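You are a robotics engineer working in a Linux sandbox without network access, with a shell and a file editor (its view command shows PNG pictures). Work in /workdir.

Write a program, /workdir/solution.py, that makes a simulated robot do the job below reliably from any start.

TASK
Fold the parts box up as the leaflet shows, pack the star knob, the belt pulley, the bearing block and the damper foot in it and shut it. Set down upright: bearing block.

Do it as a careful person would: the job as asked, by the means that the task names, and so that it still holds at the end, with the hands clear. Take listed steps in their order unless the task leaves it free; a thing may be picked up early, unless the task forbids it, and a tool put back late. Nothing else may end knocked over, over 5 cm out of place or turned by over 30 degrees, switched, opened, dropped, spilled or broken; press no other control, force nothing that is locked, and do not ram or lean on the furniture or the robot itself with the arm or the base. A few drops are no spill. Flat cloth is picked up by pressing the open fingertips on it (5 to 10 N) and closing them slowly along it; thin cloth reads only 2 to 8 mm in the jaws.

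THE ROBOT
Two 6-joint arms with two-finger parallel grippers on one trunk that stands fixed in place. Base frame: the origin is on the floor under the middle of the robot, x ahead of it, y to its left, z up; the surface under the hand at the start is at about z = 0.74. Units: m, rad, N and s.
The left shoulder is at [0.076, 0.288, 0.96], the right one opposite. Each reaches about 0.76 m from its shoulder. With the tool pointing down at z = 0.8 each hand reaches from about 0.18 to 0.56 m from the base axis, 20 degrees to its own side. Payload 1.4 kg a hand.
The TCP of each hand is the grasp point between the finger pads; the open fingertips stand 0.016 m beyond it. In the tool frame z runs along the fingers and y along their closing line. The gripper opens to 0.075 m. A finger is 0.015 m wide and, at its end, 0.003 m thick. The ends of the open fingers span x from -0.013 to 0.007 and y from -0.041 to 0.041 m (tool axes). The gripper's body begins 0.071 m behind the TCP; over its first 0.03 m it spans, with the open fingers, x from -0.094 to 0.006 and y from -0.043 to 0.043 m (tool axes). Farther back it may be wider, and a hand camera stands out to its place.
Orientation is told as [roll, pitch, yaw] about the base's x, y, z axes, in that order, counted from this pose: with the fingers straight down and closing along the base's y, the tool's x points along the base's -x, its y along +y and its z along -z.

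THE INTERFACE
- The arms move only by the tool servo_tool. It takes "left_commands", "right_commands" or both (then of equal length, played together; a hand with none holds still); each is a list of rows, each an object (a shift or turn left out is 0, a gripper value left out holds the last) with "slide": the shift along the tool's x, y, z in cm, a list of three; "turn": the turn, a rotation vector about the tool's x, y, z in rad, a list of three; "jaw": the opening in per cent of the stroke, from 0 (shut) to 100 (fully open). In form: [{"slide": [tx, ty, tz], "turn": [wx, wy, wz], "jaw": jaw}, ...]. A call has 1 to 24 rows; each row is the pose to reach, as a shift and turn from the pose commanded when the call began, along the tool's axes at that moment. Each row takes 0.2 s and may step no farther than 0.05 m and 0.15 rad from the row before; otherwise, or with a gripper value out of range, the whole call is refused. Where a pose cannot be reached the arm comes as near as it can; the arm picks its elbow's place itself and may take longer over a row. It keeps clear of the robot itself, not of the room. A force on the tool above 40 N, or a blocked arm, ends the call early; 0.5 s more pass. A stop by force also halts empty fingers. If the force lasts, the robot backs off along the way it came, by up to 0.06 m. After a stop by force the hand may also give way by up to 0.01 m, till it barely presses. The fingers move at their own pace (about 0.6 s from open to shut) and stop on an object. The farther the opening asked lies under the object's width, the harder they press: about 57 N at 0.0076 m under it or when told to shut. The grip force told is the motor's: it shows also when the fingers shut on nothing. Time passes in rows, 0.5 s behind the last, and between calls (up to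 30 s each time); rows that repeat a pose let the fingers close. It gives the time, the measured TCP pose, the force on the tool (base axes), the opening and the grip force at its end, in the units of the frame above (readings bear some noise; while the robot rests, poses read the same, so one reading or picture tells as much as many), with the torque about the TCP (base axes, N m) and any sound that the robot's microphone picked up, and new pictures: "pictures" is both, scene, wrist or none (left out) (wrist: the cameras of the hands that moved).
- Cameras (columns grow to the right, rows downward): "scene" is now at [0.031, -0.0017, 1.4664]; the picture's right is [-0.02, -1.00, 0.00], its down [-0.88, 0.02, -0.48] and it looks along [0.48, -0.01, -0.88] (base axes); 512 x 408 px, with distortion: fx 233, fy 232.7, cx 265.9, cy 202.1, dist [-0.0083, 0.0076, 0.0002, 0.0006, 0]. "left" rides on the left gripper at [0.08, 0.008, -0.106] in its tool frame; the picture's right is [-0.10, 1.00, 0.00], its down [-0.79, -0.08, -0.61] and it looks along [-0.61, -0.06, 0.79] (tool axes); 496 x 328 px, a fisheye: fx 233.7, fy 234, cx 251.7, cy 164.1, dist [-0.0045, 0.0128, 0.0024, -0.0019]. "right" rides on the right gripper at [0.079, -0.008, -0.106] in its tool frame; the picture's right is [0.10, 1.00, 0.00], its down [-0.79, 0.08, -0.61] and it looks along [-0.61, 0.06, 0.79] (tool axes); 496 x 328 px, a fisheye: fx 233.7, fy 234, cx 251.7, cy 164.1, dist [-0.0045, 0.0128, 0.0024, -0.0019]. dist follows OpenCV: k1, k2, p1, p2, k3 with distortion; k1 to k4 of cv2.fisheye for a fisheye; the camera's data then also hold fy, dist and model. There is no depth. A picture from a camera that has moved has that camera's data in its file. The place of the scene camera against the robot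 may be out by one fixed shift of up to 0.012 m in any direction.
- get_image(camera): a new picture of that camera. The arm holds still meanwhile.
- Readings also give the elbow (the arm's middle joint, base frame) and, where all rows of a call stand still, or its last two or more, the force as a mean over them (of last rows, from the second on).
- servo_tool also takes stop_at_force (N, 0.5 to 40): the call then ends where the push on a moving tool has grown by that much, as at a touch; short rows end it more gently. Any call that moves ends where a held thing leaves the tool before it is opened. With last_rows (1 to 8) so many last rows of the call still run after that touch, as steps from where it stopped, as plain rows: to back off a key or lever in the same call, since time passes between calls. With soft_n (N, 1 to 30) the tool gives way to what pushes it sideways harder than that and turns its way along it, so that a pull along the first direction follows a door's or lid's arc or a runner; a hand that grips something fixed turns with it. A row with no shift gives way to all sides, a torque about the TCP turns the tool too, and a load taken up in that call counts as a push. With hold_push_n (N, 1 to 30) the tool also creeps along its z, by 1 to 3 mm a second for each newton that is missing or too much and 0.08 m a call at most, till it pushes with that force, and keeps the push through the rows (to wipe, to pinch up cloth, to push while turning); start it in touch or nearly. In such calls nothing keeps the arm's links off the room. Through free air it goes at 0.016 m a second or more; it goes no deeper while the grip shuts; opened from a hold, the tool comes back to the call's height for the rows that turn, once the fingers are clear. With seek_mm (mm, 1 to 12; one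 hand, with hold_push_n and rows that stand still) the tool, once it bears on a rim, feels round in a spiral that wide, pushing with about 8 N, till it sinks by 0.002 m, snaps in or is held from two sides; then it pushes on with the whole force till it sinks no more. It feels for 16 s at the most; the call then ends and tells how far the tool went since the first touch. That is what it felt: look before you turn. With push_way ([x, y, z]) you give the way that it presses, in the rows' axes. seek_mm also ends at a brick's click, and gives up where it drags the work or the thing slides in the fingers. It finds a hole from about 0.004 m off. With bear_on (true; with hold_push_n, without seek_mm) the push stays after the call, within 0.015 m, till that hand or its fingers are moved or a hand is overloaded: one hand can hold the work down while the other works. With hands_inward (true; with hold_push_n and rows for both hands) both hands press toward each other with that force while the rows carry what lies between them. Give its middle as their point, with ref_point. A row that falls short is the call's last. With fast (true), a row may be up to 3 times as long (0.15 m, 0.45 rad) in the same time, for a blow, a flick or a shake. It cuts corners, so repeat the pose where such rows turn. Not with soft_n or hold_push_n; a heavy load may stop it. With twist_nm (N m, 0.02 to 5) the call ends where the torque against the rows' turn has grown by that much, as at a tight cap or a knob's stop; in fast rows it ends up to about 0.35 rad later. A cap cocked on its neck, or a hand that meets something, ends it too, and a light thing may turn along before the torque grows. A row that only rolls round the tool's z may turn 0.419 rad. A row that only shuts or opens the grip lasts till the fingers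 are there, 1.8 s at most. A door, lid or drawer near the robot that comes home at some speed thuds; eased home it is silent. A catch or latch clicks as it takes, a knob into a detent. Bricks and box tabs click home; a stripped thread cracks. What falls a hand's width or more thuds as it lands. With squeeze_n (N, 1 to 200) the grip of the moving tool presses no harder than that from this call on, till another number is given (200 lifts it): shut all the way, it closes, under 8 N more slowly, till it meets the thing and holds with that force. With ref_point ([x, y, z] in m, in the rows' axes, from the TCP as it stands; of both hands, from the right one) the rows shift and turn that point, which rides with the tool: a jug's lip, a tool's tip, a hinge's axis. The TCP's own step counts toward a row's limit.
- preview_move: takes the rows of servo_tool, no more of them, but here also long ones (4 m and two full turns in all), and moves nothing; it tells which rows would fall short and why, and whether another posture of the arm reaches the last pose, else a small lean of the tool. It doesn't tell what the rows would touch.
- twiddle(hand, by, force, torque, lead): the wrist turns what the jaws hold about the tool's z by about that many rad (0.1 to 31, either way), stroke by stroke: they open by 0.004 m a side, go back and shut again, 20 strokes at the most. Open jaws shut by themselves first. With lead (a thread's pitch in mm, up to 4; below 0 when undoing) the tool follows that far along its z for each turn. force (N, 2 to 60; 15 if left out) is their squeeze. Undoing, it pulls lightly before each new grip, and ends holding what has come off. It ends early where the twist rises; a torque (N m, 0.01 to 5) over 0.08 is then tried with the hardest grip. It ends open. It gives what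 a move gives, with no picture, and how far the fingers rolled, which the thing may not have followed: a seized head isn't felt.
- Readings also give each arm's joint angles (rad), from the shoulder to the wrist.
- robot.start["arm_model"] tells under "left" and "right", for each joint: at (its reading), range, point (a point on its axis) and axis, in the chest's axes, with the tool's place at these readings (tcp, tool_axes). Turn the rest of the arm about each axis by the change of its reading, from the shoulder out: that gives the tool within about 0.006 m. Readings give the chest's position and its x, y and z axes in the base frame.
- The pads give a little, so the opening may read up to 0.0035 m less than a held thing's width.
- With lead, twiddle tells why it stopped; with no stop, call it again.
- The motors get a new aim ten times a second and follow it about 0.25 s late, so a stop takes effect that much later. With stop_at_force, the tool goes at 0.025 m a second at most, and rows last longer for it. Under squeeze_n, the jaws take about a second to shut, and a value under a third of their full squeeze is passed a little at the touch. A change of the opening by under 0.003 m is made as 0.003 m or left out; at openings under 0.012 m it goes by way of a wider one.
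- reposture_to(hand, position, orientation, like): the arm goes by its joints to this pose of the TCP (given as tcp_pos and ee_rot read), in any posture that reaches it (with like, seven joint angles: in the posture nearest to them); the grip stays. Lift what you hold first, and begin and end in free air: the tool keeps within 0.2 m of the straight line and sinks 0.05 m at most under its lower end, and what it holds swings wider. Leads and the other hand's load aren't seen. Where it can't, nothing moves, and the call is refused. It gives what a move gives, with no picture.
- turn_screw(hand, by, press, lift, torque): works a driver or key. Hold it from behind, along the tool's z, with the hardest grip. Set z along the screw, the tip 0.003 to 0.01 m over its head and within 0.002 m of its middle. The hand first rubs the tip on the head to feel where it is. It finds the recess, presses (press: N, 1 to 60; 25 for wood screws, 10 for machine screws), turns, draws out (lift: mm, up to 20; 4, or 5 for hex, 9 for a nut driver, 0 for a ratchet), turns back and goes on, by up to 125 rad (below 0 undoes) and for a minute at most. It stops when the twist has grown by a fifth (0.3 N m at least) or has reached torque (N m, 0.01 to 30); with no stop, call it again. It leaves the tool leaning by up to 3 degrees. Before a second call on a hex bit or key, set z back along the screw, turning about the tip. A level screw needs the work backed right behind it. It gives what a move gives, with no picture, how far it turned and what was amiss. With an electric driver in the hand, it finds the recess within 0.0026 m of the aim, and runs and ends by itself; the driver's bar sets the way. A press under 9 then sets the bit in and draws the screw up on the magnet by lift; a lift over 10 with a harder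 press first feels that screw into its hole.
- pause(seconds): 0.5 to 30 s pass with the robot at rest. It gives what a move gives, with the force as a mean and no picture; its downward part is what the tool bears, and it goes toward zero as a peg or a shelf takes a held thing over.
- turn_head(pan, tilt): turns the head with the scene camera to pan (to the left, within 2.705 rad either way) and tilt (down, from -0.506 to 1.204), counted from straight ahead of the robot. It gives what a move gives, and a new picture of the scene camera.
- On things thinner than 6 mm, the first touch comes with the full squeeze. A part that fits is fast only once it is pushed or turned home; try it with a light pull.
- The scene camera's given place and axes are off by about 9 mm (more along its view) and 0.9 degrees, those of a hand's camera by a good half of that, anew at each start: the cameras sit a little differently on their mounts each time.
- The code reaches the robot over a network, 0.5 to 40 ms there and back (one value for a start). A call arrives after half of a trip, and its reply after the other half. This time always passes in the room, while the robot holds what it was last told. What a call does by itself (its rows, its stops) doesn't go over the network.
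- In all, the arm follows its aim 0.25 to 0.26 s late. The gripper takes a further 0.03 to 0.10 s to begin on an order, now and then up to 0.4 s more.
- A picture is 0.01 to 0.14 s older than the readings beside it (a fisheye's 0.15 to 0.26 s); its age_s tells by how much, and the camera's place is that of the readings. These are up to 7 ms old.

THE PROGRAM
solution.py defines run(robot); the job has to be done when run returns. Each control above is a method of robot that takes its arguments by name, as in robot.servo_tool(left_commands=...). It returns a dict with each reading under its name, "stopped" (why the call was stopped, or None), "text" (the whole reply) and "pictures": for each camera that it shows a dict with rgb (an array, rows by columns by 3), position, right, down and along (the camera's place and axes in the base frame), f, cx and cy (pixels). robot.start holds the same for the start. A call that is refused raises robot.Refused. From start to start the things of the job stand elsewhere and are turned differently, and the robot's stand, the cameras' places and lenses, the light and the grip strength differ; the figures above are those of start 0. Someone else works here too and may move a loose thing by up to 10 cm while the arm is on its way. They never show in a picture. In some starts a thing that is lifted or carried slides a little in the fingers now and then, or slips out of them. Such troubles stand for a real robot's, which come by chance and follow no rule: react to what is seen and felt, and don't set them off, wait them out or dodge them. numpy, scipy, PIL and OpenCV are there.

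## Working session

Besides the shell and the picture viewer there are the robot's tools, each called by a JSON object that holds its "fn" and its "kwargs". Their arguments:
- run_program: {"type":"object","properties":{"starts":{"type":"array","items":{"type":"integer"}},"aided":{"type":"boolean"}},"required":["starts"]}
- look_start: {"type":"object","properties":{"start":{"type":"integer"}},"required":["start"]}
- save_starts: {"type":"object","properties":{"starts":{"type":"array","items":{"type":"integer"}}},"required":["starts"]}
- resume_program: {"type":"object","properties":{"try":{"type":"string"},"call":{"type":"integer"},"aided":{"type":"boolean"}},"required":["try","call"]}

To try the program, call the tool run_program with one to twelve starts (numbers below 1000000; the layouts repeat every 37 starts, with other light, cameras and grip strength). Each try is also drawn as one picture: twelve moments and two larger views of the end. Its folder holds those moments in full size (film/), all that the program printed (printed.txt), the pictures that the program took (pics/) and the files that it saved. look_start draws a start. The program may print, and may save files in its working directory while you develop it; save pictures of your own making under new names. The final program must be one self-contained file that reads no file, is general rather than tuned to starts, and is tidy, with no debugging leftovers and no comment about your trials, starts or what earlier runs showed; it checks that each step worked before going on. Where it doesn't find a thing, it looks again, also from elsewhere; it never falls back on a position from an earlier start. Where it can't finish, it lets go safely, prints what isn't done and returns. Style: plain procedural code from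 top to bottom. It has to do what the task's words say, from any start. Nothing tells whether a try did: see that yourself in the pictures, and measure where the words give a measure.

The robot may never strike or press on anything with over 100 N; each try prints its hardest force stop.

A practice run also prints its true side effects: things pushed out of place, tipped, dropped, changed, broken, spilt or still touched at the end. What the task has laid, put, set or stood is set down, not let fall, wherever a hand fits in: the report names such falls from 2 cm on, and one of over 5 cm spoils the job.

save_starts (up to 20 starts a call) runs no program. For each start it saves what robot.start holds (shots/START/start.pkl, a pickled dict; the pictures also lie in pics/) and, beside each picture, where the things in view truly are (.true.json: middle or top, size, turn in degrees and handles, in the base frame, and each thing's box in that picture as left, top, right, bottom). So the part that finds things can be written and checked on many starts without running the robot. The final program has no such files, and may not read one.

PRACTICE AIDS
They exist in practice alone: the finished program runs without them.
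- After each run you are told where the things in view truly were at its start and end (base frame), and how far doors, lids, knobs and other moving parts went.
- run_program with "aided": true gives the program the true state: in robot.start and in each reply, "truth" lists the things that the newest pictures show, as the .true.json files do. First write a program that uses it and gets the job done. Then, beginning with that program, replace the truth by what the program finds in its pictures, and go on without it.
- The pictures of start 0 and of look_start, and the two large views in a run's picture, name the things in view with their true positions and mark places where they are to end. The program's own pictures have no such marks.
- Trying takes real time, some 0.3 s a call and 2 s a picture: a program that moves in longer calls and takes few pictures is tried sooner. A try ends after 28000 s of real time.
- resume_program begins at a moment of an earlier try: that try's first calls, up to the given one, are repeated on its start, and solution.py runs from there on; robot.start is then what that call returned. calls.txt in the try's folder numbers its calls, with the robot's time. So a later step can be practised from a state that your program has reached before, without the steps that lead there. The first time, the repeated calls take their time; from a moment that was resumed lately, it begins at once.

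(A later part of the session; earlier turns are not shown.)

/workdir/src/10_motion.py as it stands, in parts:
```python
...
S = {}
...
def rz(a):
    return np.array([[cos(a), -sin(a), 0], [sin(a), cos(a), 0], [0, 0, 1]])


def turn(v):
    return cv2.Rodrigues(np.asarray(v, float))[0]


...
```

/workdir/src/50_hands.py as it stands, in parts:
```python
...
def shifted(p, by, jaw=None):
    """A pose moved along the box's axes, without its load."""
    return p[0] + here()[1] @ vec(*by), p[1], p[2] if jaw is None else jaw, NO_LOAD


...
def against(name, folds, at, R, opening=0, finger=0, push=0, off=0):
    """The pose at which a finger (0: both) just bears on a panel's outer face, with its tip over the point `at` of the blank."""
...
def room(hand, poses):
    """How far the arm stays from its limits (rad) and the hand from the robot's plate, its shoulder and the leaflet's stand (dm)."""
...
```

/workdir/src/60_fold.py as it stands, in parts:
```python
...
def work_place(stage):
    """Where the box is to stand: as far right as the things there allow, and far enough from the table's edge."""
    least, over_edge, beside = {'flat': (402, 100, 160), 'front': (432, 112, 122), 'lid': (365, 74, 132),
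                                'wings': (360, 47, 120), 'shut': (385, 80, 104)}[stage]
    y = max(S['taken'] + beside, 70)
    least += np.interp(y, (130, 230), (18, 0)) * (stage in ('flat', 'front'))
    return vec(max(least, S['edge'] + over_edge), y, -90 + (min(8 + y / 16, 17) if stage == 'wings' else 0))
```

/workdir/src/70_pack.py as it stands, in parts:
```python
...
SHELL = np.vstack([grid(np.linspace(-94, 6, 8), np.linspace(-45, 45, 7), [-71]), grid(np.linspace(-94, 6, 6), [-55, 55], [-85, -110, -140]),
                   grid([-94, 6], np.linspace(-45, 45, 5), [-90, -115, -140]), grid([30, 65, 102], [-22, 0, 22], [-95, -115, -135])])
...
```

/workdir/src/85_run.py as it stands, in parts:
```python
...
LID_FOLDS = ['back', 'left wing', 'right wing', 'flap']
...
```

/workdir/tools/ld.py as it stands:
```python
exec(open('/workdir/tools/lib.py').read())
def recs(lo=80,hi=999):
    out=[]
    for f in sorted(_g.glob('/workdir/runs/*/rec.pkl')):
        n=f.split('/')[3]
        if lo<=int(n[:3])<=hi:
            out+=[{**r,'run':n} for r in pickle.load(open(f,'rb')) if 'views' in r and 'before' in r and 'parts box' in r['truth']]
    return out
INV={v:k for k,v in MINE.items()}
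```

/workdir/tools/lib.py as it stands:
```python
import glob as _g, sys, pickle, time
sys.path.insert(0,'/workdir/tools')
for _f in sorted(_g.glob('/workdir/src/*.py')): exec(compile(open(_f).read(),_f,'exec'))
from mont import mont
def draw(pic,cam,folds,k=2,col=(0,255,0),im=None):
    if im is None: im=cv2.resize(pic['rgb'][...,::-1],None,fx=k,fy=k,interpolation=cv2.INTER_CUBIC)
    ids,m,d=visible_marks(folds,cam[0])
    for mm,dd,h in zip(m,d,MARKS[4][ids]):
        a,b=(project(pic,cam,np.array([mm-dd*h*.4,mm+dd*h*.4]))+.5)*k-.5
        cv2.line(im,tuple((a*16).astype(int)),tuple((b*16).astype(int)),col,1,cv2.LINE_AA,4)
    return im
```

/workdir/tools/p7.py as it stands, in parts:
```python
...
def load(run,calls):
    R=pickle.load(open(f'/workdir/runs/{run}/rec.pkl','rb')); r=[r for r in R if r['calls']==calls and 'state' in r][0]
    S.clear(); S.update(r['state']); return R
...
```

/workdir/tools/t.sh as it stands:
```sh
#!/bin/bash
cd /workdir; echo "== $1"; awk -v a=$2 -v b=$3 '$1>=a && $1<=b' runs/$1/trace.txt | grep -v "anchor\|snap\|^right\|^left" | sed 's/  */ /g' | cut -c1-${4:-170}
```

{"fn": "run_program", "kwargs": {"starts": [82,85,86,91,92,96], "aided": true}}

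```text
start 82: the program ran to its end; ended at 870 s after 377 calls; force stops 0; side effects: none; picture: runs/112_start82/film.png
truly, at the start (base frame, m): parts box middle [0.399, 0.153, 0.741], turned -111.0 degrees; star knob middle [0.327, -0.042, 0.756], turned -101.0 degrees; parts box inside top [0.401, 0.153, 0.743], turned -111.0 degrees; belt pulley middle [0.313, -0.113, 0.755], turned -101.0 degrees; bearing block middle [0.423, -0.06, 0.758], turned -11.0 degrees; damper foot middle [0.41, -0.131, 0.756], turned -101.0 degrees; order tray middle [0.369, -0.087, 0.747], turned -101.0 degrees; parts box front wall middle [0.312, 0.187, 0.741], turned to -0.0 degrees (shut 90.0, open 0.0); blue t-shirt middle [0.388, -0.349, 0.777], its own corners (two of the hem, then the upper outer ends) [[0.364, -0.378, 0.745], [0.375, -0.319, 0.745], [0.358, -0.26, 0.745], [0.434, -0.395, 0.745]], the middle of its top edge [0.402, -0.322, 0.804], 19% lying open; parts box wall top middle [0.289, 0.196, 0.741], turned to -0.0 degrees (shut 90.0, open 0.0); parts box inner wall middle [0.266, 0.205, 0.741], turned to 0.0 degrees (shut 90.0, open 0.0); parts box right front ear middle [0.271, 0.087, 0.741], turned to -0.0 degrees (shut 90.0, open 0.0); shirt basket middle [0.38, -0.34, 0.77], turned -90.0 degrees; parts box right side middle [0.36, 0.053, 0.741], turned to 0.0 degrees (shut 90.0, open 0.0); parts box left front ear middle [0.349, 0.289, 0.741], turned to -0.0 degrees (shut 90.0, open 0.0); parts box right back ear middle [0.446, 0.019, 0.741], turned to 0.0 degrees (shut 90.0, open 0.0)
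truly, at the end (base frame, m): parts box inside top [0.396, 0.105, 0.743], turned -86.0 degrees; folded blue t-shirt middle [0.355, 0.595, 0.771], turned -89.0 degrees; blue t-shirt middle [0.388, -0.349, 0.777], its own corners (two of the hem, then the upper outer ends) [[0.364, -0.378, 0.745], [0.375, -0.319, 0.745], [0.358, -0.26, 0.745], [0.434, -0.395, 0.745]], the middle of its top edge [0.402, -0.322, 0.804], 19% lying open; shirt basket middle [0.38, -0.34, 0.77], turned -90.0 degrees; folded blue t-shirt middle [0.365, 0.599, 0.75], turned -91.0 degrees; parts box left side middle [0.387, 0.192, 0.763], turned to 90.2 degrees (shut 90.0, open 0.0); parts box left lid wing middle [0.391, 0.188, 0.765], turned to 87.5 degrees (shut 90.0, open 0.0); parts box wall top middle [0.326, 0.1, 0.785], turned to 89.4 degrees (shut 90.0, open 0.0); parts box front wall middle [0.322, 0.1, 0.763], turned to 89.3 degrees (shut 90.0, open 0.0); parts box lid middle [0.399, 0.106, 0.782], turned to 92.7 degrees (shut 90.0, open 0.0); box leaflet middle [0.641, 0.56, 0.873], turned -94.0 degrees
truly, parts that move: parts box front wall turns from 90 (shut) to 0 (open) degrees: -0 at the start, -0 to 90.8 on the way, 89.3 at the end; parts box wall top turns from 90 (shut) to 0 (open) degrees: -0 at the start, -0 to 97.7 on the way, 89.4 at the end; parts box inner wall turns from 90 (shut) to 0 (open) degrees: 0 at the start, 0 to 108.6 on the way, 89.7 at the end; parts box right front ear turns from 90 (shut) to 0 (open) degrees: -0 at the start, -28.6 to 146.3 on the way, 89.5 at the end; parts box right side turns from 90 (shut) to 0 (open) degrees: 0 at the start, 0 to 146.8 on the way, 89.7 at the end; parts box left front ear turns from 90 (shut) to 0 (open) degrees: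 -0 at the start, -24.3 to 144.5 on the way, 89.6 at the end; parts box right back ear turns from 90 (shut) to 0 (open) degrees: 0 at the start, -28.5 to 148.6 on the way, 89.5 at the end; parts box left side turns from 90 (shut) to 0 (open) degrees: 0 at the start, 0 to 144.8 on the way, 90.2 at the end
drag [ 1  3 -1]; err [-9.7 -4.1 -0.5] edge 176 taken -6
61:; 72:RS9; 83:RS14; 94:RS19 LS12; 103:LS84 LBE-10 LFE-10; 112:RS86 RBE-12 RFE-12; 123:RS78 RFE86; 134:LS76 LFE85; 149:RS86 LS85 FW20; 167:LFE90 FW89 IW88 WT91; 182:LBE90; 197:RBE87(93) LS91; 244:BW36 LID21 LW61 RW62 FL56; 268:bea l36 [-2 -3] ; 287:bel l36 [ 0 -7] ; 309:sta l0 [-1 -2] ; 329:dam r12 [1 0] ; 333:; 345:; 376:RBE96 BW90 LID93 LW88 RW88 FL87; The box is folded, packed and shut.

start 85: the program ran to its end; ended at 847 s after 372 calls; force stops 0; side effects: none; picture: runs/112_start85/film.png
truly, at the start (base frame, m): parts box middle [0.45, 0.212, 0.741], turned -106.0 degrees; star knob middle [0.415, -0.001, 0.756], turned -112.0 degrees; parts box inside top [0.452, 0.212, 0.743], turned -106.0 degrees; belt pulley middle [0.388, -0.068, 0.755], turned -112.0 degrees; bearing block middle [0.506, -0.038, 0.758], turned -22.0 degrees; damper foot middle [0.479, -0.104, 0.756], turned -112.0 degrees; parts box right front ear middle [0.329, 0.134, 0.741], turned to -0.0 degrees (shut 90.0, open 0.0); parts box inner wall middle [0.313, 0.251, 0.741], turned to 0.0 degrees (shut 90.0, open 0.0); parts box wall top middle [0.337, 0.245, 0.741], turned to -0.0 degrees (shut 90.0, open 0.0); parts box front wall middle [0.36, 0.238, 0.741], turned to -0.0 degrees (shut 90.0, open 0.0); order tray middle [0.448, -0.053, 0.747], turned -112.0 degrees; parts box right side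 middle [0.42, 0.108, 0.741], turned to 0.0 degrees (shut 90.0, open 0.0); blue t-shirt middle [0.438, -0.299, 0.777], its own corners (two of the hem, then the upper outer ends) [[0.414, -0.328, 0.745], [0.425, -0.269, 0.745], [0.408, -0.21, 0.745], [0.484, -0.345, 0.745]], the middle of its top edge [0.452, -0.272, 0.804], 19% lying open; shirt basket middle [0.43, -0.29, 0.77], turned -90.0 degrees; parts box left front ear middle [0.388, 0.342, 0.741], turned to -0.0 degrees (shut 90.0, open 0.0); parts box right back ear middle [0.509, 0.083, 0.741], turned to 0.0 degrees (shut 90.0, open 0.0)
truly, at the end (base frame, m): parts box inside top [0.402, 0.155, 0.743], turned -88.0 degrees; folded blue t-shirt middle [0.405, 0.645, 0.771], turned -89.0 degrees; folded blue t-shirt middle [0.415, 0.649, 0.75], turned -91.0 degrees; blue t-shirt middle [0.438, -0.299, 0.777], its own corners (two of the hem, then the upper outer ends) [[0.414, -0.328, 0.745], [0.425, -0.269, 0.745], [0.408, -0.21, 0.745], [0.484, -0.345, 0.745]], the middle of its top edge [0.452, -0.272, 0.804], 19% lying open; parts box left side middle [0.398, 0.242, 0.763], turned to 90.1 degrees (shut 90.0, open 0.0); parts box left lid wing middle [0.4, 0.238, 0.765], turned to 87.5 degrees (shut 90.0, open 0.0); shirt basket middle [0.43, -0.29, 0.77], turned -90.0 degrees; parts box wall top middle [0.332, 0.153, 0.785], turned to 89.3 degrees (shut 90.0, open 0.0); parts box front wall middle [0.328, 0.153, 0.763], turned to 89.3 degrees (shut 90.0, open 0.0); parts box lid middle [0.405, 0.155, 0.781], turned to 92.3 degrees (shut 90.0, open 0.0); parts box back wall middle [0.472, 0.157, 0.763], turned to 90.5 degrees (shut 90.0, open 0.0)
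truly, parts that move: parts box right front ear turns from 90 (shut) to 0 (open) degrees: -0 at the start, -20.9 to 152.5 on the way, 89.6 at the end; parts box inner wall turns from 90 (shut) to 0 (open) degrees: 0 at the start, 0 to 108.6 on the way, 89.8 at the end; parts box wall top turns from 90 (shut) to 0 (open) degrees: -0 at the start, -0 to 97.7 on the way, 89.3 at the end; parts box front wall turns from 90 (shut) to 0 (open) degrees: -0 at the start, -0 to 91 on the way, 89.3 at the end; parts box right side turns from 90 (shut) to 0 (open) degrees: 0 at the start, 0 to 143.6 on the way, 90.5 at the end; parts box left front ear turns from 90 (shut) to 0 (open) degrees: -0 at the start, -27.9 to 146 on the way, 89.5 at the end; parts box right back ear turns from 90 (shut) to 0 (open) degrees: 0 at the start, -20.9 to 144.6 on the way, 89.9 at the end; parts box left side turns from 90 (shut) to 0 (open) degrees: 0 at the start, 0 to 146.6 on the way, 90.1 at the end
drag [22 -8 -1]; miss r 7; err [-18.8   7.6   1.1] edge 192 taken 54
59:; 70:RS14; 81:LS12; 90:LS85 LBE-12 LFE-12; 99:RS84 RBE-7(-15) RFE-7; 110:RS75 RFE90; 121:LS78 LFE86; 136:RS84 LS86 FW21; 157:RS89 FW89 IW88 WT91; 172:LBE87; 187:RBE85(90); 234:LS92 BW40 LID14 LW61 RW60 FL57; 255:dam r28 [-3 -2] ; 278:bea l28 [-1 -4] ; 302:sta l0 [-2  1] ; 324:bel l12 [-2 -7] ; 328:; 340:; 371:RBE90 BW91 LID92 LW88 RW88 FL88; The box is folded, packed and shut.

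start 86: the program ran to its end; ended at 668 s after 263 calls; force stops 0; side effects: none; picture: runs/112_start86/film.png
truly, at the start (base frame, m): parts box middle [0.401, 0.052, 0.741], turned -96.0 degrees; star knob middle [0.515, -0.158, 0.756], turned -102.0 degrees; parts box inside top [0.403, 0.051, 0.743], turned -96.0 degrees; belt pulley middle [0.5, -0.228, 0.755], turned -102.0 degrees; bearing block middle [0.611, -0.178, 0.758], turned -12.0 degrees; damper foot middle [0.596, -0.249, 0.756], turned -102.0 degrees; parts box inner wall middle [0.26, 0.068, 0.741], turned to -0.0 degrees (shut 90.0, open 0.0); parts box wall top middle [0.284, 0.065, 0.741], turned to -0.0 degrees (shut 90.0, open 0.0); parts box front wall middle [0.309, 0.062, 0.741], turned to -0.0 degrees (shut 90.0, open 0.0); parts box right front ear middle [0.295, -0.045, 0.741], turned to -0.0 degrees (shut 90.0, open 0.0); parts box left front ear middle [0.319, 0.17, 0.741], turned to -0.0 degrees (shut 90.0, open 0.0); parts box right side middle [0.389, -0.056, 0.741], turned to 0.0 degrees (shut 90.0, open 0.0); parts box left side middle [0.413, 0.159, 0.741], turned to 0.0 degrees (shut 90.0, open 0.0); parts box back wall middle [0.494, 0.041, 0.741], turned to -0.0 degrees (shut 90.0, open 0.0); parts box right back ear middle [0.481, -0.066, 0.741], turned to 0.0 degrees (shut 90.0, open 0.0); parts box left back ear middle [0.505, 0.149, 0.741], turned to 0.0 degrees (shut 90.0, open 0.0)
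truly, at the end (base frame, m): parts box middle [0.315, 0.089, 0.741], turned -100.0 degrees; star knob middle [0.515, -0.158, 0.756], turned -102.0 degrees; parts box inside top [0.316, 0.089, 0.743], turned -100.0 degrees; belt pulley middle [0.5, -0.228, 0.755], turned -102.0 degrees; bearing block middle [0.611, -0.178, 0.758], turned -12.0 degrees; damper foot middle [0.596, -0.249, 0.756], turned -102.0 degrees; folded blue t-shirt middle [0.455, 0.495, 0.771], turned -89.0 degrees; blue t-shirt middle [0.488, -0.449, 0.777], its own corners (two of the hem, then the upper outer ends) [[0.464, -0.478, 0.745], [0.475, -0.419, 0.745], [0.458, -0.36, 0.745], [0.534, -0.495, 0.745]], the middle of its top edge [0.502, -0.422, 0.804], 19% lying open; shirt basket middle [0.48, -0.44, 0.77], turned -90.0 degrees; folded blue t-shirt middle [0.465, 0.499, 0.75], turned -91.0 degrees; parts box left front ear middle [0.258, 0.16, 0.763], turned to 89.5 degrees (shut 90.0, open 0.0); parts box left side middle [0.33, 0.175, 0.763], turned to 90.2 degrees (shut 90.0, open 0.0); parts box wall top middle [0.247, 0.101, 0.785], turned to 90.6 degrees (shut 90.0, open 0.0); parts box front wall middle [0.244, 0.102, 0.763], turned to 89.3 degrees (shut 90.0, open 0.0); parts box inner wall middle [0.251, 0.101, 0.763], turned to 88.4 degrees (shut 90.0, open 0.0); parts box left back ear middle [0.393, 0.138, 0.763], turned to 88.1 degrees (shut 90.0, open 0.0)
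truly, parts that move: parts box inner wall turns from 90 (shut) to 0 (open) degrees: -0 at the start, -0 to 102.9 on the way, 88.4 at the end; parts box wall top turns from 90 (shut) to 0 (open) degrees: -0 at the start, -0 to 97.5 on the way, 90.6 at the end; parts box front wall turns from 90 (shut) to 0 (open) degrees: -0 at the start, -0 to 90.8 on the way, 89.3 at the end; parts box right front ear turns from 90 (shut) to 0 (open) degrees: -0 at the start, -30.3 to 146.8 on the way, 89.5 at the end; parts box left front ear turns from 90 (shut) to 0 (open) degrees: -0 at the start, -27.9 to 145.4 on the way, 89.5 at the end; parts box right side turns from 90 (shut) to 0 (open) degrees: 0 at the start, 0 to 147.1 on the way, 89.7 at the end; parts box left side turns from 90 (shut) to 0 (open) degrees: 0 at the start, 0 to 146.4 on the way, 90.2 at the end; parts box back wall turns from 90 (shut) to 0 (open) degrees: -0 at the start, -0.8 to 76.8 on the way, 22.1 at the end
drag [-3  1 -1]; err [-3.2 -4.1 -0.9] edge 253 taken -126
61:; 72:RS13; 83:LS12; 92:LS85 LBE-12 LFE-12; 101:RS86 RBE-13 RFE-13; 112:RS78 RFE86; 123:LS77 LFE85; 138:RS86 LS86 FW22; 159:FW89 IW88 WT91; 174:LBE88; 189:RBE84 LS90; 236:BW24 LID29 LW62 RW62 FL56; lid creases: the right wing is not between the fingers
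254:FL40(46) d[-53  17 -11]; 258:LFE90; Stopped, as lid creases did not come about. Not done: back wall and lid, packing, shutting.

start 91: the program ran to its end; ended at 953 s after 409 calls; force stops 0; side effects: none; picture: runs/112_start91/film.png
truly, at the start (base frame, m): parts box middle [0.307, 0.092, 0.741], turned -118.0 degrees; star knob middle [0.309, -0.159, 0.756], turned -98.0 degrees; parts box inside top [0.308, 0.091, 0.743], turned -118.0 degrees; belt pulley middle [0.299, -0.23, 0.755], turned -98.0 degrees; bearing block middle [0.406, -0.173, 0.758], turned -8.0 degrees; damper foot middle [0.396, -0.244, 0.756], turned -98.0 degrees; parts box right side middle [0.256, -0.004, 0.741], turned to 0.0 degrees (shut 90.0, open 0.0); parts box right back ear middle [0.338, -0.047, 0.741], turned to 0.0 degrees (shut 90.0, open 0.0); parts box right front ear middle [0.172, 0.041, 0.741], turned to -0.0 degrees (shut 90.0, open 0.0); parts box back wall middle [0.389, 0.048, 0.741], turned to -0.0 degrees (shut 90.0, open 0.0); parts box front wall middle [0.224, 0.135, 0.741], turned to -0.0 degrees (shut 90.0, open 0.0); parts box wall top middle [0.202, 0.147, 0.741], turned to -0.0 degrees (shut 90.0, open 0.0); order tray middle [0.354, -0.201, 0.747], turned -98.0 degrees; parts box right lid wing middle [0.424, -0.081, 0.741], turned to 0.0 degrees (shut 90.0, open 0.0); parts box inner wall middle [0.18, 0.158, 0.741], turned to -0.0 degrees (shut 90.0, open 0.0); parts box lid middle [0.467, 0.007, 0.741], turned to -0.0 degrees (shut 90.0, open 0.0)
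truly, at the end (base frame, m): parts box inside top [0.39, 0.079, 0.743], turned -87.0 degrees; folded blue t-shirt middle [0.355, 0.495, 0.771], turned -89.0 degrees; blue t-shirt middle [0.388, -0.449, 0.777], its own corners (two of the hem, then the upper outer ends) [[0.364, -0.478, 0.745], [0.375, -0.419, 0.745], [0.358, -0.36, 0.745], [0.434, -0.495, 0.745]], the middle of its top edge [0.402, -0.422, 0.804], 19% lying open; shirt basket middle [0.38, -0.44, 0.77], turned -90.0 degrees; folded blue t-shirt middle [0.365, 0.499, 0.75], turned -91.0 degrees; order tray middle [0.354, -0.201, 0.747], turned -98.0 degrees; parts box left side middle [0.383, 0.165, 0.763], turned to 90.2 degrees (shut 90.0, open 0.0); parts box left lid wing middle [0.386, 0.162, 0.765], turned to 87.5 degrees (shut 90.0, open 0.0); parts box wall top middle [0.319, 0.075, 0.785], turned to 89.0 degrees (shut 90.0, open 0.0)
truly, parts that move: parts box right side turns from 90 (shut) to 0 (open) degrees: 0 at the start, 0 to 146.4 on the way, 90.2 at the end; parts box right back ear turns from 90 (shut) to 0 (open) degrees: 0 at the start, -27.9 to 148.4 on the way, 89.8 at the end; parts box right front ear turns from 90 (shut) to 0 (open) degrees: -0 at the start, -27.9 to 149 on the way, 89.5 at the end; parts box back wall turns from 90 (shut) to 0 (open) degrees: -0 at the start, -1.9 to 90.6 on the way, 90.3 at the end; parts box front wall turns from 90 (shut) to 0 (open) degrees: -0 at the start, -0 to 90.8 on the way, 89.3 at the end; parts box wall top turns from 90 (shut) to 0 (open) degrees: -0 at the start, -0 to 98 on the way, 89 at the end; parts box right lid wing turns from 90 (shut) to 0 (open) degrees: 0 at the start, -0.9 to 110.9 on the way, 87.5 at the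 end; parts box inner wall turns from 90 (shut) to 0 (open) degrees: -0 at the start, -0 to 106.5 on the way, 90 at the end
miss r 2; miss l 0; miss l 1; miss l 2; miss l 3; drag [-27  29 -15]; drag [1 8 0]; err [-3.9 -5.7 -1. ] edge 186 taken -126
89:; 100:RS13; 111:LS12; 120:LS86 LBE-14 LFE-14; 129:RS85 RBE-12 RFE-12; 140:RS75 RFE88; 151:LS77 LFE86; 166:RS86 LS86 FW21; 187:FW89 IW88 WT91; 202:LBE88; 217:RS90 RBE87; 264:LS91 BW37 LW62 RW58 FL61; 285:dam r-20 [4 1] ; 305:sta l36 [ 3 -6] ; 325:bea r12 [ 0 -1] ; packing: stopped in row 4 (right hand): the held thing left the tool; the commanded pose is now the measured one
359:bel r0 [1 1] ; 365:; 377:; 408:BW90 LID92 LW88 RW88 FL88; The box is folded, packed and shut.

start 92: the program ran to its end; ended at 830 s after 362 calls; force stops 0; side effects: none; picture: runs/112_start92/film.png
truly, at the start (base frame, m): parts box middle [0.4, 0.189, 0.741], turned -98.0 degrees; star knob middle [0.342, -0.006, 0.756], turned -93.0 degrees; parts box inside top [0.401, 0.189, 0.743], turned -98.0 degrees; belt pulley middle [0.338, -0.078, 0.755], turned -93.0 degrees; bearing block middle [0.44, -0.011, 0.758], turned -3.0 degrees; damper foot middle [0.436, -0.083, 0.756], turned -93.0 degrees; parts box front wall middle [0.307, 0.202, 0.741], turned to -0.0 degrees (shut 90.0, open 0.0); parts box wall top middle [0.283, 0.205, 0.741], turned to -0.0 degrees (shut 90.0, open 0.0); order tray middle [0.39, -0.044, 0.747], turned -93.0 degrees; parts box inner wall middle [0.258, 0.209, 0.741], turned to 0.0 degrees (shut 90.0, open 0.0); parts box left front ear middle [0.32, 0.309, 0.741], turned to -0.0 degrees (shut 90.0, open 0.0); parts box right front ear middle [0.291, 0.095, 0.741], turned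 to -0.0 degrees (shut 90.0, open 0.0); parts box left side middle [0.414, 0.296, 0.741], turned to 0.0 degrees (shut 90.0, open 0.0); parts box right side middle [0.385, 0.082, 0.741], turned to 0.0 degrees (shut 90.0, open 0.0); parts box back wall middle [0.492, 0.177, 0.741], turned to -0.0 degrees (shut 90.0, open 0.0); blue t-shirt middle [0.388, -0.299, 0.777], its own corners (two of the hem, then the upper outer ends) [[0.364, -0.328, 0.745], [0.375, -0.269, 0.745], [0.358, -0.21, 0.745], [0.434, -0.345, 0.745]], the middle of its top edge [0.402, -0.272, 0.804], 19% lying open
truly, at the end (base frame, m): parts box inside top [0.39, 0.141, 0.743], turned -85.0 degrees; folded blue t-shirt middle [0.355, 0.645, 0.771], turned -89.0 degrees; blue t-shirt middle [0.388, -0.299, 0.777], its own corners (two of the hem, then the upper outer ends) [[0.364, -0.328, 0.745], [0.375, -0.269, 0.745], [0.358, -0.21, 0.745], [0.434, -0.345, 0.745]], the middle of its top edge [0.402, -0.272, 0.804], 19% lying open; folded blue t-shirt middle [0.365, 0.649, 0.75], turned -91.0 degrees; shirt basket middle [0.38, -0.29, 0.77], turned -90.0 degrees; parts box left side middle [0.381, 0.227, 0.763], turned to 89.8 degrees (shut 90.0, open 0.0); parts box left lid wing middle [0.384, 0.223, 0.766], turned to 87.5 degrees (shut 90.0, open 0.0); parts box wall top middle [0.32, 0.135, 0.785], turned to 89.4 degrees (shut 90.0, open 0.0); parts box front wall middle [0.316, 0.135, 0.763], turned to 89.3 degrees (shut 90.0, open 0.0); parts box lid flap middle [0.327, 0.136, 0.763], turned to 88.5 degrees (shut 90.0, open 0.0); parts box lid middle [0.393, 0.141, 0.782], turned to 91.7 degrees (shut 90.0, open 0.0)
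truly, parts that move: parts box front wall turns from 90 (shut) to 0 (open) degrees: -0 at the start, -0 to 90.8 on the way, 89.3 at the end; parts box wall top turns from 90 (shut) to 0 (open) degrees: -0 at the start, -0 to 97.6 on the way, 89.4 at the end; parts box inner wall turns from 90 (shut) to 0 (open) degrees: 0 at the start, 0 to 102.7 on the way, 89.7 at the end; parts box left front ear turns from 90 (shut) to 0 (open) degrees: -0 at the start, -30.3 to 145.1 on the way, 89.5 at the end; parts box right front ear turns from 90 (shut) to 0 (open) degrees: -0 at the start, -27.9 to 146.7 on the way, 89.5 at the end; parts box left side turns from 90 (shut) to 0 (open) degrees: 0 at the start, 0 to 147.1 on the way, 89.8 at the end; parts box right side turns from 90 (shut) to 0 (open) degrees: 0 at the start, 0 to 146.4 on the way, 89.3 at the end; parts box back wall turns from 90 (shut) to 0 (open) degrees: -0 at the start, -0.8 to 90.6 on the way, 90.3 at the end
miss r 0; drag [0 5 1]; miss r 7; err [-3.9 -6.4 -0.3] edge 183 taken 27
61:; 72:RS13; 83:LS12; 92:LS86 LBE-13 LFE-13; 101:RS85 RBE-12 RFE-12; 112:RS78 RFE86; 123:LS77 LFE85; 138:RS86 LS86 FW21; 159:FW89 IW88 WT91; 174:LBE89; 189:RBE83(90); 236:LS92 BW39 LW61 RW62 FL65; 257:dam l28 [ 3 -4] ; 276:bel l0 [ 0 -1] ; 295:bea l20 [-2 -4] ; 314:sta l12 [ 0 -2] ; 318:LFE90; 330:LID5; 361:RBE92 BW90 LID92 LW88 RW87 FL88; The box is folded, packed and shut.

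start 96: the program ran to its end; ended at 675 s after 266 calls; force stops 0; side effects: none; picture: runs/112_start96/film.png
truly, at the start (base frame, m): parts box middle [0.263, 0.244, 0.741], turned -93.0 degrees; star knob middle [0.23, 0.017, 0.756], turned -92.0 degrees; parts box inside top [0.265, 0.244, 0.743], turned -93.0 degrees; belt pulley middle [0.228, -0.055, 0.755], turned -92.0 degrees; bearing block middle [0.328, 0.014, 0.758], turned -2.0 degrees; damper foot middle [0.326, -0.058, 0.756], turned -92.0 degrees; order tray middle [0.279, -0.021, 0.747], turned -92.0 degrees; parts box right side middle [0.257, 0.136, 0.741], turned to 0.0 degrees (shut 90.0, open 0.0); parts box right back ear middle [0.349, 0.13, 0.741], turned to 0.0 degrees (shut 90.0, open 0.0); parts box back wall middle [0.356, 0.238, 0.741], turned to -0.0 degrees (shut 90.0, open 0.0); parts box right front ear middle [0.161, 0.142, 0.741], turned to -0.0 degrees (shut 90.0, open 0.0); parts box left back ear middle [0.362, 0.346, 0.741], turned to 0.0 degrees (shut 90.0, open 0.0); parts box lid middle [0.444, 0.233, 0.741], turned to -0.0 degrees (shut 90.0, open 0.0); parts box left side middle [0.27, 0.352, 0.741], turned to 0.0 degrees (shut 90.0, open 0.0); blue t-shirt middle [0.338, -0.299, 0.777], its own corners (two of the hem, then the upper outer ends) [[0.314, -0.328, 0.745], [0.325, -0.269, 0.745], [0.308, -0.21, 0.745], [0.384, -0.345, 0.745]], the middle of its top edge [0.352, -0.272, 0.804], 19% lying open; parts box front wall middle [0.17, 0.249, 0.741], turned to -0.0 degrees (shut 90.0, open 0.0)
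truly, at the end (base frame, m): parts box middle [0.366, 0.192, 0.741], turned -90.0 degrees; star knob middle [0.23, 0.017, 0.756], turned -92.0 degrees; parts box inside top [0.368, 0.192, 0.743], turned -90.0 degrees; belt pulley middle [0.228, -0.055, 0.755], turned -92.0 degrees; bearing block middle [0.328, 0.014, 0.758], turned -2.0 degrees; damper foot middle [0.326, -0.058, 0.756], turned -92.0 degrees; folded blue t-shirt middle [0.305, 0.645, 0.771], turned -89.0 degrees; blue t-shirt middle [0.338, -0.299, 0.777], its own corners (two of the hem, then the upper outer ends) [[0.314, -0.328, 0.745], [0.325, -0.269, 0.745], [0.308, -0.21, 0.745], [0.384, -0.345, 0.745]], the middle of its top edge [0.352, -0.272, 0.804], 19% lying open; folded blue t-shirt middle [0.315, 0.649, 0.75], turned -91.0 degrees; shirt basket middle [0.33, -0.29, 0.77], turned -90.0 degrees; parts box left side middle [0.366, 0.278, 0.763], turned to 91.7 degrees (shut 90.0, open 0.0); parts box wall top middle [0.298, 0.192, 0.784], turned to 90.8 degrees (shut 90.0, open 0.0); parts box front wall middle [0.294, 0.192, 0.763], turned to 89.3 degrees (shut 90.0, open 0.0); parts box inner wall middle [0.301, 0.192, 0.763], turned to 88.2 degrees (shut 90.0, open 0.0); parts box left back ear middle [0.434, 0.254, 0.762], turned to 89.1 degrees (shut 90.0, open 0.0); parts box left lid wing middle [0.516, 0.283, 0.813], turned to 61.2 degrees (shut 90.0, open 0.0)
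truly, parts that move: parts box right side turns from 90 (shut) to 0 (open) degrees: 0 at the start, 0 to 145.8 on the way, 89.4 at the end; parts box right back ear turns from 90 (shut) to 0 (open) degrees: 0 at the start, -27.2 to 144.9 on the way, 84.9 at the end; parts box back wall turns from 90 (shut) to 0 (open) degrees: -0 at the start, -0.8 to 77.8 on the way, 16.1 at the end; parts box right front ear turns from 90 (shut) to 0 (open) degrees: -0 at the start, -27.2 to 147.6 on the way, 89.5 at the end; parts box left back ear turns from 90 (shut) to 0 (open) degrees: 0 at the start, -27.9 to 152.2 on the way, 89.1 at the end; parts box lid turns from 90 (shut) to 0 (open) degrees: -0 at the start, -0 to 68.7 on the way, 29.9 at the end; parts box left side turns from 90 (shut) to 0 (open) degrees: 0 at the start, 0 to 146.1 on the way, 91.7 at the end; parts box front wall turns from 90 (shut) to 0 (open) degrees: -0 at the start, -0 to 90.9 on the way, 89.3 at the end
miss l 2; miss r 1; miss r 2; miss r 4; drag [-7  2 -2]; drag [ 6  1 -1]; drag [-2 -2  0]; miss r 7; miss l 5; err [-3.6  2.6 -0.5] edge 186 taken 60
71:; 82:RS14; 93:LS12; 102:LS85 LBE-12 LFE-12; 111:RS85 RBE-11 RFE-11; 122:RS76 RFE87; 133:LS76 LFE84; 148:RS85 LS86 FW21; 166:LFE90 FW89 IW90 WT91; 181:LS92 LBE89; 196:RBE85(90); 243:BW22 LID30 LW61 RW61 FL53; lid creases: the right wing is not between the fingers
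261:; Stopped, as lid creases did not come about. Not done: back wall and lid, packing, shutting.
```

```bash
cd /workdir; tools/t.sh 112_start96 197 243 | cut -c1-170; echo; tools/t.sh 112_start86 190 236 | grep "BW\|LID" | cut -c1-170; echo;  tools/t.sh 112_start92 190 236 | grep "BW\|LID" | cut -c1-170
```

```text
== 112_start96
197 travel<raise_lid:2 R[398,-33,174] e1,-1,1 F0,-1,-2 g75 
198 travel<take_wall:8 L[-86,-27,59] e-1,-1,0 F-1,-1,2 g27 
199 settle<take_wall:9 L[-86,-27,59] e0,-1,-0 F-1,-2,1 g27 
200 take_wall:10 L[-86,-27,9] e0,1,0 F0,0,1 g27 
201 jaws<take_wall:11 L[-86,-27,9] e0,0,-1 F0,-2,0 g2 t1 
202 slide_box:3 L[-86,-27,9] e0,1,0 F-1,-2,0 g2 t1 
203 raise_lid:12 L[-86,-32,23] e0,-1,-0 F0,2,-2 g2 box d0,-6,-0 t18 
204 travel<raise_lid:13 R[126,186,74] e0,0,-1 F2,-4,1 g60 box d0,-6,-0 t18 
205 raise_lid:14 R[81,186,74] e-1,2,-0 F3,-5,2 g60 box d0,-6,-0 t18 
206 raise_lid:17 L[-86,-27,9] e3,1,0 F0,-3,0 g2 R[88,76,125] e0,-2,-2 F-1,4,-2 g20 RBE88 LID9 box d5,-2,-2 t3 
207 raise_lid:18 R[90,85,122] e0,3,-0 F1,-2,1 g14 box d4,-2,-2 t3 
208 jaws<raise_lid:19 R[90,85,122] e0,0,-1 F0,-1,1 g2 LID14 RW-1 box d3,0,-1 t2 
209 raise_lid:25 L[-86,-27,9] e2,2,1 F0,1,0 g2 R[90,85,122] e0,0,-1 F1,-4,0 g2 box d3,1,-1 t2 
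210 raise_lid:25 L[-86,-27,9] e3,3,0 F0,1,-1 g2 R[90,85,122] e1,1,-1 F0,-1,-0 g2 LID12 box d4,2,-1 t2 
211 raise_lid:25 L[-86,-27,9] e2,3,0 F1,1,-1 g2 R[90,85,122] e0,-1,-1 F0,-6,0 g2 box d3,2,-1 t2 
212 jaws<leave_wall:1 L[-86,-27,9] e1,3,0 F0,1,-1 g26 box d3,2,-1 t3 
213 leave_wall:2 L[-86,-27,64] e0,0,-0 F0,0,-2 g26 box d3,2,-1 t3 
214 raise_lid:27 L[-156,-42,84] e0,0,1 F1,2,-1 g35 BW76 box d3,2,-1 t3 
215 travel<take_edge:2 L[-128,85,145] e1,1,-0 F2,-3,0 g35 box d3,2,-1 t3 
216 settle<take_edge:3 L[-128,85,145] e0,0,-1 F0,2,-1 g35 box d3,2,-1 t3 
217 take_edge:4 L[-92,85,118] e-1,0,0 F0,1,-0 g35 box d3,2,-1 t3 
218 jaws<take_edge:5 L[-92,85,118] e0,-1,0 F-1,1,0 g2 box d3,2,-1 t3 
219 swing_wing:2 L[-78,75,118] e4,1,-0 F-2,-2,2 g2 LW110 RW1 box d9,6,1 t3 
220 swing_wing:3 box d8,6,1 t2 
221 swing_wing:4 L[-87,76,118] e2,0,2 F0,-2,1 g2 LW61 box d6,6,1 t3 
222 swing_wing:2 R[79,77,122] e1,0,0 F4,-3,-0 g2 BW78 RW112 box d3,2,1 t1 
223 swing_wing:3 box d3,3,1 t1 
224 swing_wing:4 R[86,78,122] e0,1,-1 F-3,3,-3 g2 RW62 box d2,3,1 t1 
225 jaws<fold_lid:6 L[-87,76,118] e0,-2,-1 F0,1,-0 g22 box d1,3,1 t1 
226 fold_lid:7 L[-104,44,145] e0,0,1 F0,1,-1 g22 box d1,3,1 t1 
227 travel<take_edge:2 L[-58,85,222] e-2,0,-0 F1,-3,-1 g34 box d1,2,1 t1 
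228 settle<take_edge:3 L[-58,85,222] e1,0,0 F-1,-3,-1 g34 box d1,2,1 t2 
229 take_edge:4 L[-33,85,185] e1,-1,-0 F0,0,2 g34 box d1,2,1 t2 
230 jaws<take_edge:5 L[-33,85,185] e1,0,-1 F0,1,1 g2 box d1,2,1 t2 
231 jaws<fold_lid:9 R[86,78,122] e0,0,-0 F-2,2,-1 g22 BW75 LID10 FL4 box d1,-5,1 t2 
232 fold_lid:10 R[105,40,138] e-1,2,-0 F-1,3,-1 g22 box d1,-6,1 t2 
233 travel<fold_lid:12 R[32,-24,17] e0,1,1 F0,1,1 g0 box d0,-7,0 t2 
234 fold_lid:13 R[32,-24,5] e-1,-1,-2 F2,-2,16 g0 box d-1,-5,1 t1 
235 fold_lid:15 L[-33,167,145] e2,-7,-13 F-2,-5,5 g2 RBE85 BW1 LID69 FL90 
236 fold_lid:16 BW8 LID61 FL93 
237 fold_lid:17 L[-33,180,145] e3,-4,-2 F0,-5,0 g2 BW26 LID35 FL52 
238 jaws<fold_lid:19 L[-33,180,145] e1,-3,-1 F0,0,0 g30 BW21 LID33 
239 fold_lid:20 L[-61,163,182] e1,1,2 F0,2,-1 g30 R[32,-24,72] e-1,1,0 F1,1,-1 g0 
240 travel<views_from:4 L[-58,113,186] e0,0,0 F-1,-3,-1 g75 R[88,72,147] e0,1,0 F1,-3,-0 g75 
242 travel<views_from:4 L[-75,-21,168] e0,0,0 F0,2,0 g75 R[85,-41,158] e0,0,0 F1,-2,-0 g75 

199 raise_lid:17 L[-86,-27,9] e2,0,1 F0,-3,1 g2 R[88,76,125] e1,-1,-2 F0,2,-2 g20 RBE88 LID9 box d5,-4,-1 t3 
201 jaws<raise_lid:19 R[90,85,122] e1,-1,-0 F1,-1,-0 g2 LID15 RW-1 box d4,-1,-0 t2 
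207 raise_lid:27 L[-156,-42,84] e0,1,1 F1,2,-1 g34 BW75 box d3,0,-1 t2 
208 travel<take_edge:2 L[-131,85,140] e0,-1,-1 F1,-3,0 g34 LID13 box d3,0,-1 t2 
214 swing_wing:4 L[-86,77,121] e1,1,3 F0,1,-2 g2 BW77 LW62 box d5,6,1 t2 
224 jaws<fold_lid:9 R[86,78,122] e1,0,1 F0,-1,-2 g22 BW73 LID11 FL4 box d2,-10,0 t2 
227 fold_lid:13 R[32,-24,5] e-1,-2,-0 F4,-3,20 g0 BW75 LID9 box d-1,-8,1 t1 
228 fold_lid:15 L[-33,167,145] e2,-3,-13 F-3,-5,5 g2 RBE84 LID63 FL93 box d0,-2,-2 
229 fold_lid:16 LID57 FL95 box d0,-1,-2 
230 fold_lid:17 L[-33,180,145] e1,-4,-2 F0,-4,1 g2 LID32 FL53 box d-1,-1,-2 
231 jaws<fold_lid:19 L[-33,180,145] e-1,-1,-1 F-2,-2,0 g30 LID29 
233 travel<views_from:4 L[-58,113,186] e0,-1,2 F1,2,1 g74 R[75,93,171] e1,1,0 F0,-1,1 g75 BW23 box d-1,-1,-2 

199 raise_lid:17 L[-86,-27,9] e3,-1,0 F-1,-2,1 g2 R[88,76,125] e0,0,-4 F-1,1,-3 g20 LS92 RBE88 LID9 RW3 box d4,-3,-1 t3 
201 jaws<raise_lid:19 R[90,85,122] e0,0,-1 F1,-2,0 g2 LID13 RW-1 box d3,0,-0 t3 
203 raise_lid:25 L[-86,-27,9] e2,1,1 F1,2,-2 g2 R[90,85,122] e0,0,-1 F0,-5,1 g2 LID11 box d3,1,-1 t3 
207 raise_lid:27 L[-156,-42,84] e0,-1,1 F1,1,-0 g35 BW77 box d3,1,-1 t3 
212 swing_wing:2 L[-78,76,120] e6,3,-1 F-3,-1,3 g2 BW80 LW112 RW1 box d11,11,1 t3 
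218 jaws<fold_lid:6 L[-86,76,120] e0,0,-0 F0,0,1 g22 BW78 box d1,4,1 t2 
224 jaws<fold_lid:9 R[86,78,122] e1,0,-1 F0,0,-2 g22 LID9 t2 
230 fold_lid:17 L[-33,180,145] e-2,0,1 F0,2,2 g2 LID4 FL62 
232 fold_lid:20 L[-61,163,182] e0,-1,1 F0,2,-0 g30 R[32,-24,72] e-3,-1,1 F-1,1,-2 g0 LID2 
233 travel<views_from:4 L[-58,113,186] e0,0,1 F0,-3,-0 g75 R[75,75,161] e0,1,0 F1,-4,-1 g75 BW40 
```

```bash
cd /workdir; for r in runs/105_* runs/108_* runs/112_*; do echo -n "${r:5} "; grep "fold_lid:15\|fold_lid:16" $r/trace.txt | head -2 | cut -d' ' -f3- | tr '\n' '|' | cut -c1-150; echo; done; sed -n '235,236p' runs/112_start96/calls.txt | cut -c1-300; ls runs/112_start96/film
```

```text
105_start74 L[-33,167,145] e-2,0,0 F-1,-3,5 g2 RBE85 LID30 FL101 box d-3,2,0   | box d-3,2,0   |

105_start75 L[-33,167,145] e-2,1,3 F-1,-1,4 g2 RBE86 FL109    |    |

105_start77 L[-33,167,145] e-1,0,0 F0,-3,5 g2 RBE86 LID18 FL106 box d1,-2,0   |    |

105_start79 L[-33,167,145] e0,1,4 F-3,-1,4 g2 LID11 FL108 box d-2,0,0   | box d-2,0,-0   |

105_start81 L[-33,167,145] e0,2,4 F-3,-2,4 g2 LID10 FL107 box d0,3,-0   | box d0,3,-0   |

105_start83 L[-33,167,145] e-6,-1,-6 F-1,-4,6 g2 RBE84 LID36 FL102 box d-4,-6,1   | box d-4,-6,1   |

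108_start76 L[-33,167,145] e-3,2,0 F0,-2,5 g2 RBE86 BW43 LID16 FL106    |    |

108_start78 L[-33,167,145] e-4,1,3 F0,-1,4 g2 RBE86 LID13 FL108 box d-2,1,0   | box d-2,1,-0   |

108_start80 L[-33,167,145] e-3,1,3 F-1,-1,2 g2 RBE86 FL110 box d-3,-1,0   | box d-3,-1,0   |

108_start84 L[-33,167,145] e-2,0,-4 F-2,-2,6 g2 RBE85 BW36 LID21 FL106 box d-1,-8,1   | box d-1,-8,1   |

108_start88 L[-33,167,145] e1,3,2 F-2,-2,3 g2 RBE86 LID15 FL106 box d-1,3,-0   | box d-1,3,-0   |

108_start90 L[-33,167,145] e-4,2,-1 F-1,0,3 g2 FL109 box d-2,-2,1   | box d-2,-2,1   |

112_start82 L[-33,167,145] e-2,-1,-5 F-1,-3,5 g3 RBE87 LID46 FL97    |LID45    |

112_start85 L[-33,167,145] e-3,-1,3 F-3,-2,4 g2 RBE86 LID24 FL104 box d-2,1,1   | box d-2,1,1   |

112_start86 L[-33,167,145] e2,-3,-13 F-3,-5,5 g2 RBE84 LID63 FL93 box d0,-2,-2   |LID57 FL95 box d0,-1,-2   |

112_start91 L[-33,167,145] e-3,1,1 F-1,-1,3 g2 RBE87 FL109 box d0,-2,1   | box d0,-2,1   |

112_start92 L[-33,167,145] e-3,0,4 F-1,-3,4 g2 RBE86 FL109    |    |

112_start96 L[-33,167,145] e2,-7,-13 F-2,-5,5 g2 RBE85 BW1 LID69 FL90    |BW8 LID61 FL93    |

235 603.5 s servo_tool
236 609.0 s pause
00_0s.png
01_20s.png
02_60s.png
03_89s.png
04_122s.png
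05_158s.png
06_221s.png
07_275s.png
08_345s.png
09_430s.png
10_598s.png
11_675s.png
```

```bash
cd /workdir; cat > tools/q2.py <<'E'
exec(open('/workdir/tools/ld.py').read())
low=turn(np.radians([21,44,0]))@rz(65)
for f in sorted(_g.glob('/workdir/runs/112*/rec.pkl')):
    R=pickle.load(open(f,'rb')); r=[r for r in R if r['tag']=='lid creases' and 'state' in r][0]
    S.clear(); S.update(r['state']); S['places'].append(work_place('shut')); o=[]
    for b,l in ((39,0),(34,0),(30,5),(18,30),(12,30),(30,18)):
        p=against('lid',{'back':b,'lid':l},(66,169.8),low,0,1,0,6); q=shifted(p,(50,0,0))
        o.append((round(100*room('right',[p,q])),round((p[0]+SHELL@p[1].T)[:,2].min()-740)))
    print(f.split('/')[3],S['places'][-1].astype(int),*o, {k:round(v) for k,v in r['state']['folds'].items() if k in LID_FOLDS+['lid']})
E
python tools/q2.py
```

```text
112_start82 [385  98 -90] (45, 53) (43, 44) (42, 42) (42, 52) (40, 39) (44, 60) {'back': 36, 'lid': 21, 'left wing': 60, 'right wing': 61, 'flap': 56}
112_start85 [385 158 -90] (30, 53) (28, 44) (28, 42) (27, 52) (25, 39) (29, 60) {'back': 40, 'lid': 14, 'left wing': 62, 'right wing': 60, 'flap': 57}
112_start86 [385  70 -90] (50, 53) (48, 44) (47, 42) (47, 52) (45, 39) (49, 60) {'back': 24, 'lid': 29, 'left wing': 62, 'right wing': 61, 'flap': 56}
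112_start91 [385  70 -90] (50, 53) (49, 44) (48, 42) (47, 52) (45, 39) (50, 60) {'back': 37, 'lid': 4, 'left wing': 63, 'right wing': 58, 'flap': 61}
112_start92 [385 131 -90] (38, 53) (36, 44) (35, 42) (35, 52) (33, 39) (37, 60) {'back': 39, 'lid': 3, 'left wing': 60, 'right wing': 62, 'flap': 65}
112_start96 [385 164 -90] (30, 53) (29, 44) (28, 42) (28, 52) (26, 39) (30, 60) {'back': 22, 'lid': 30, 'left wing': 61, 'right wing': 61, 'flap': 53}
```

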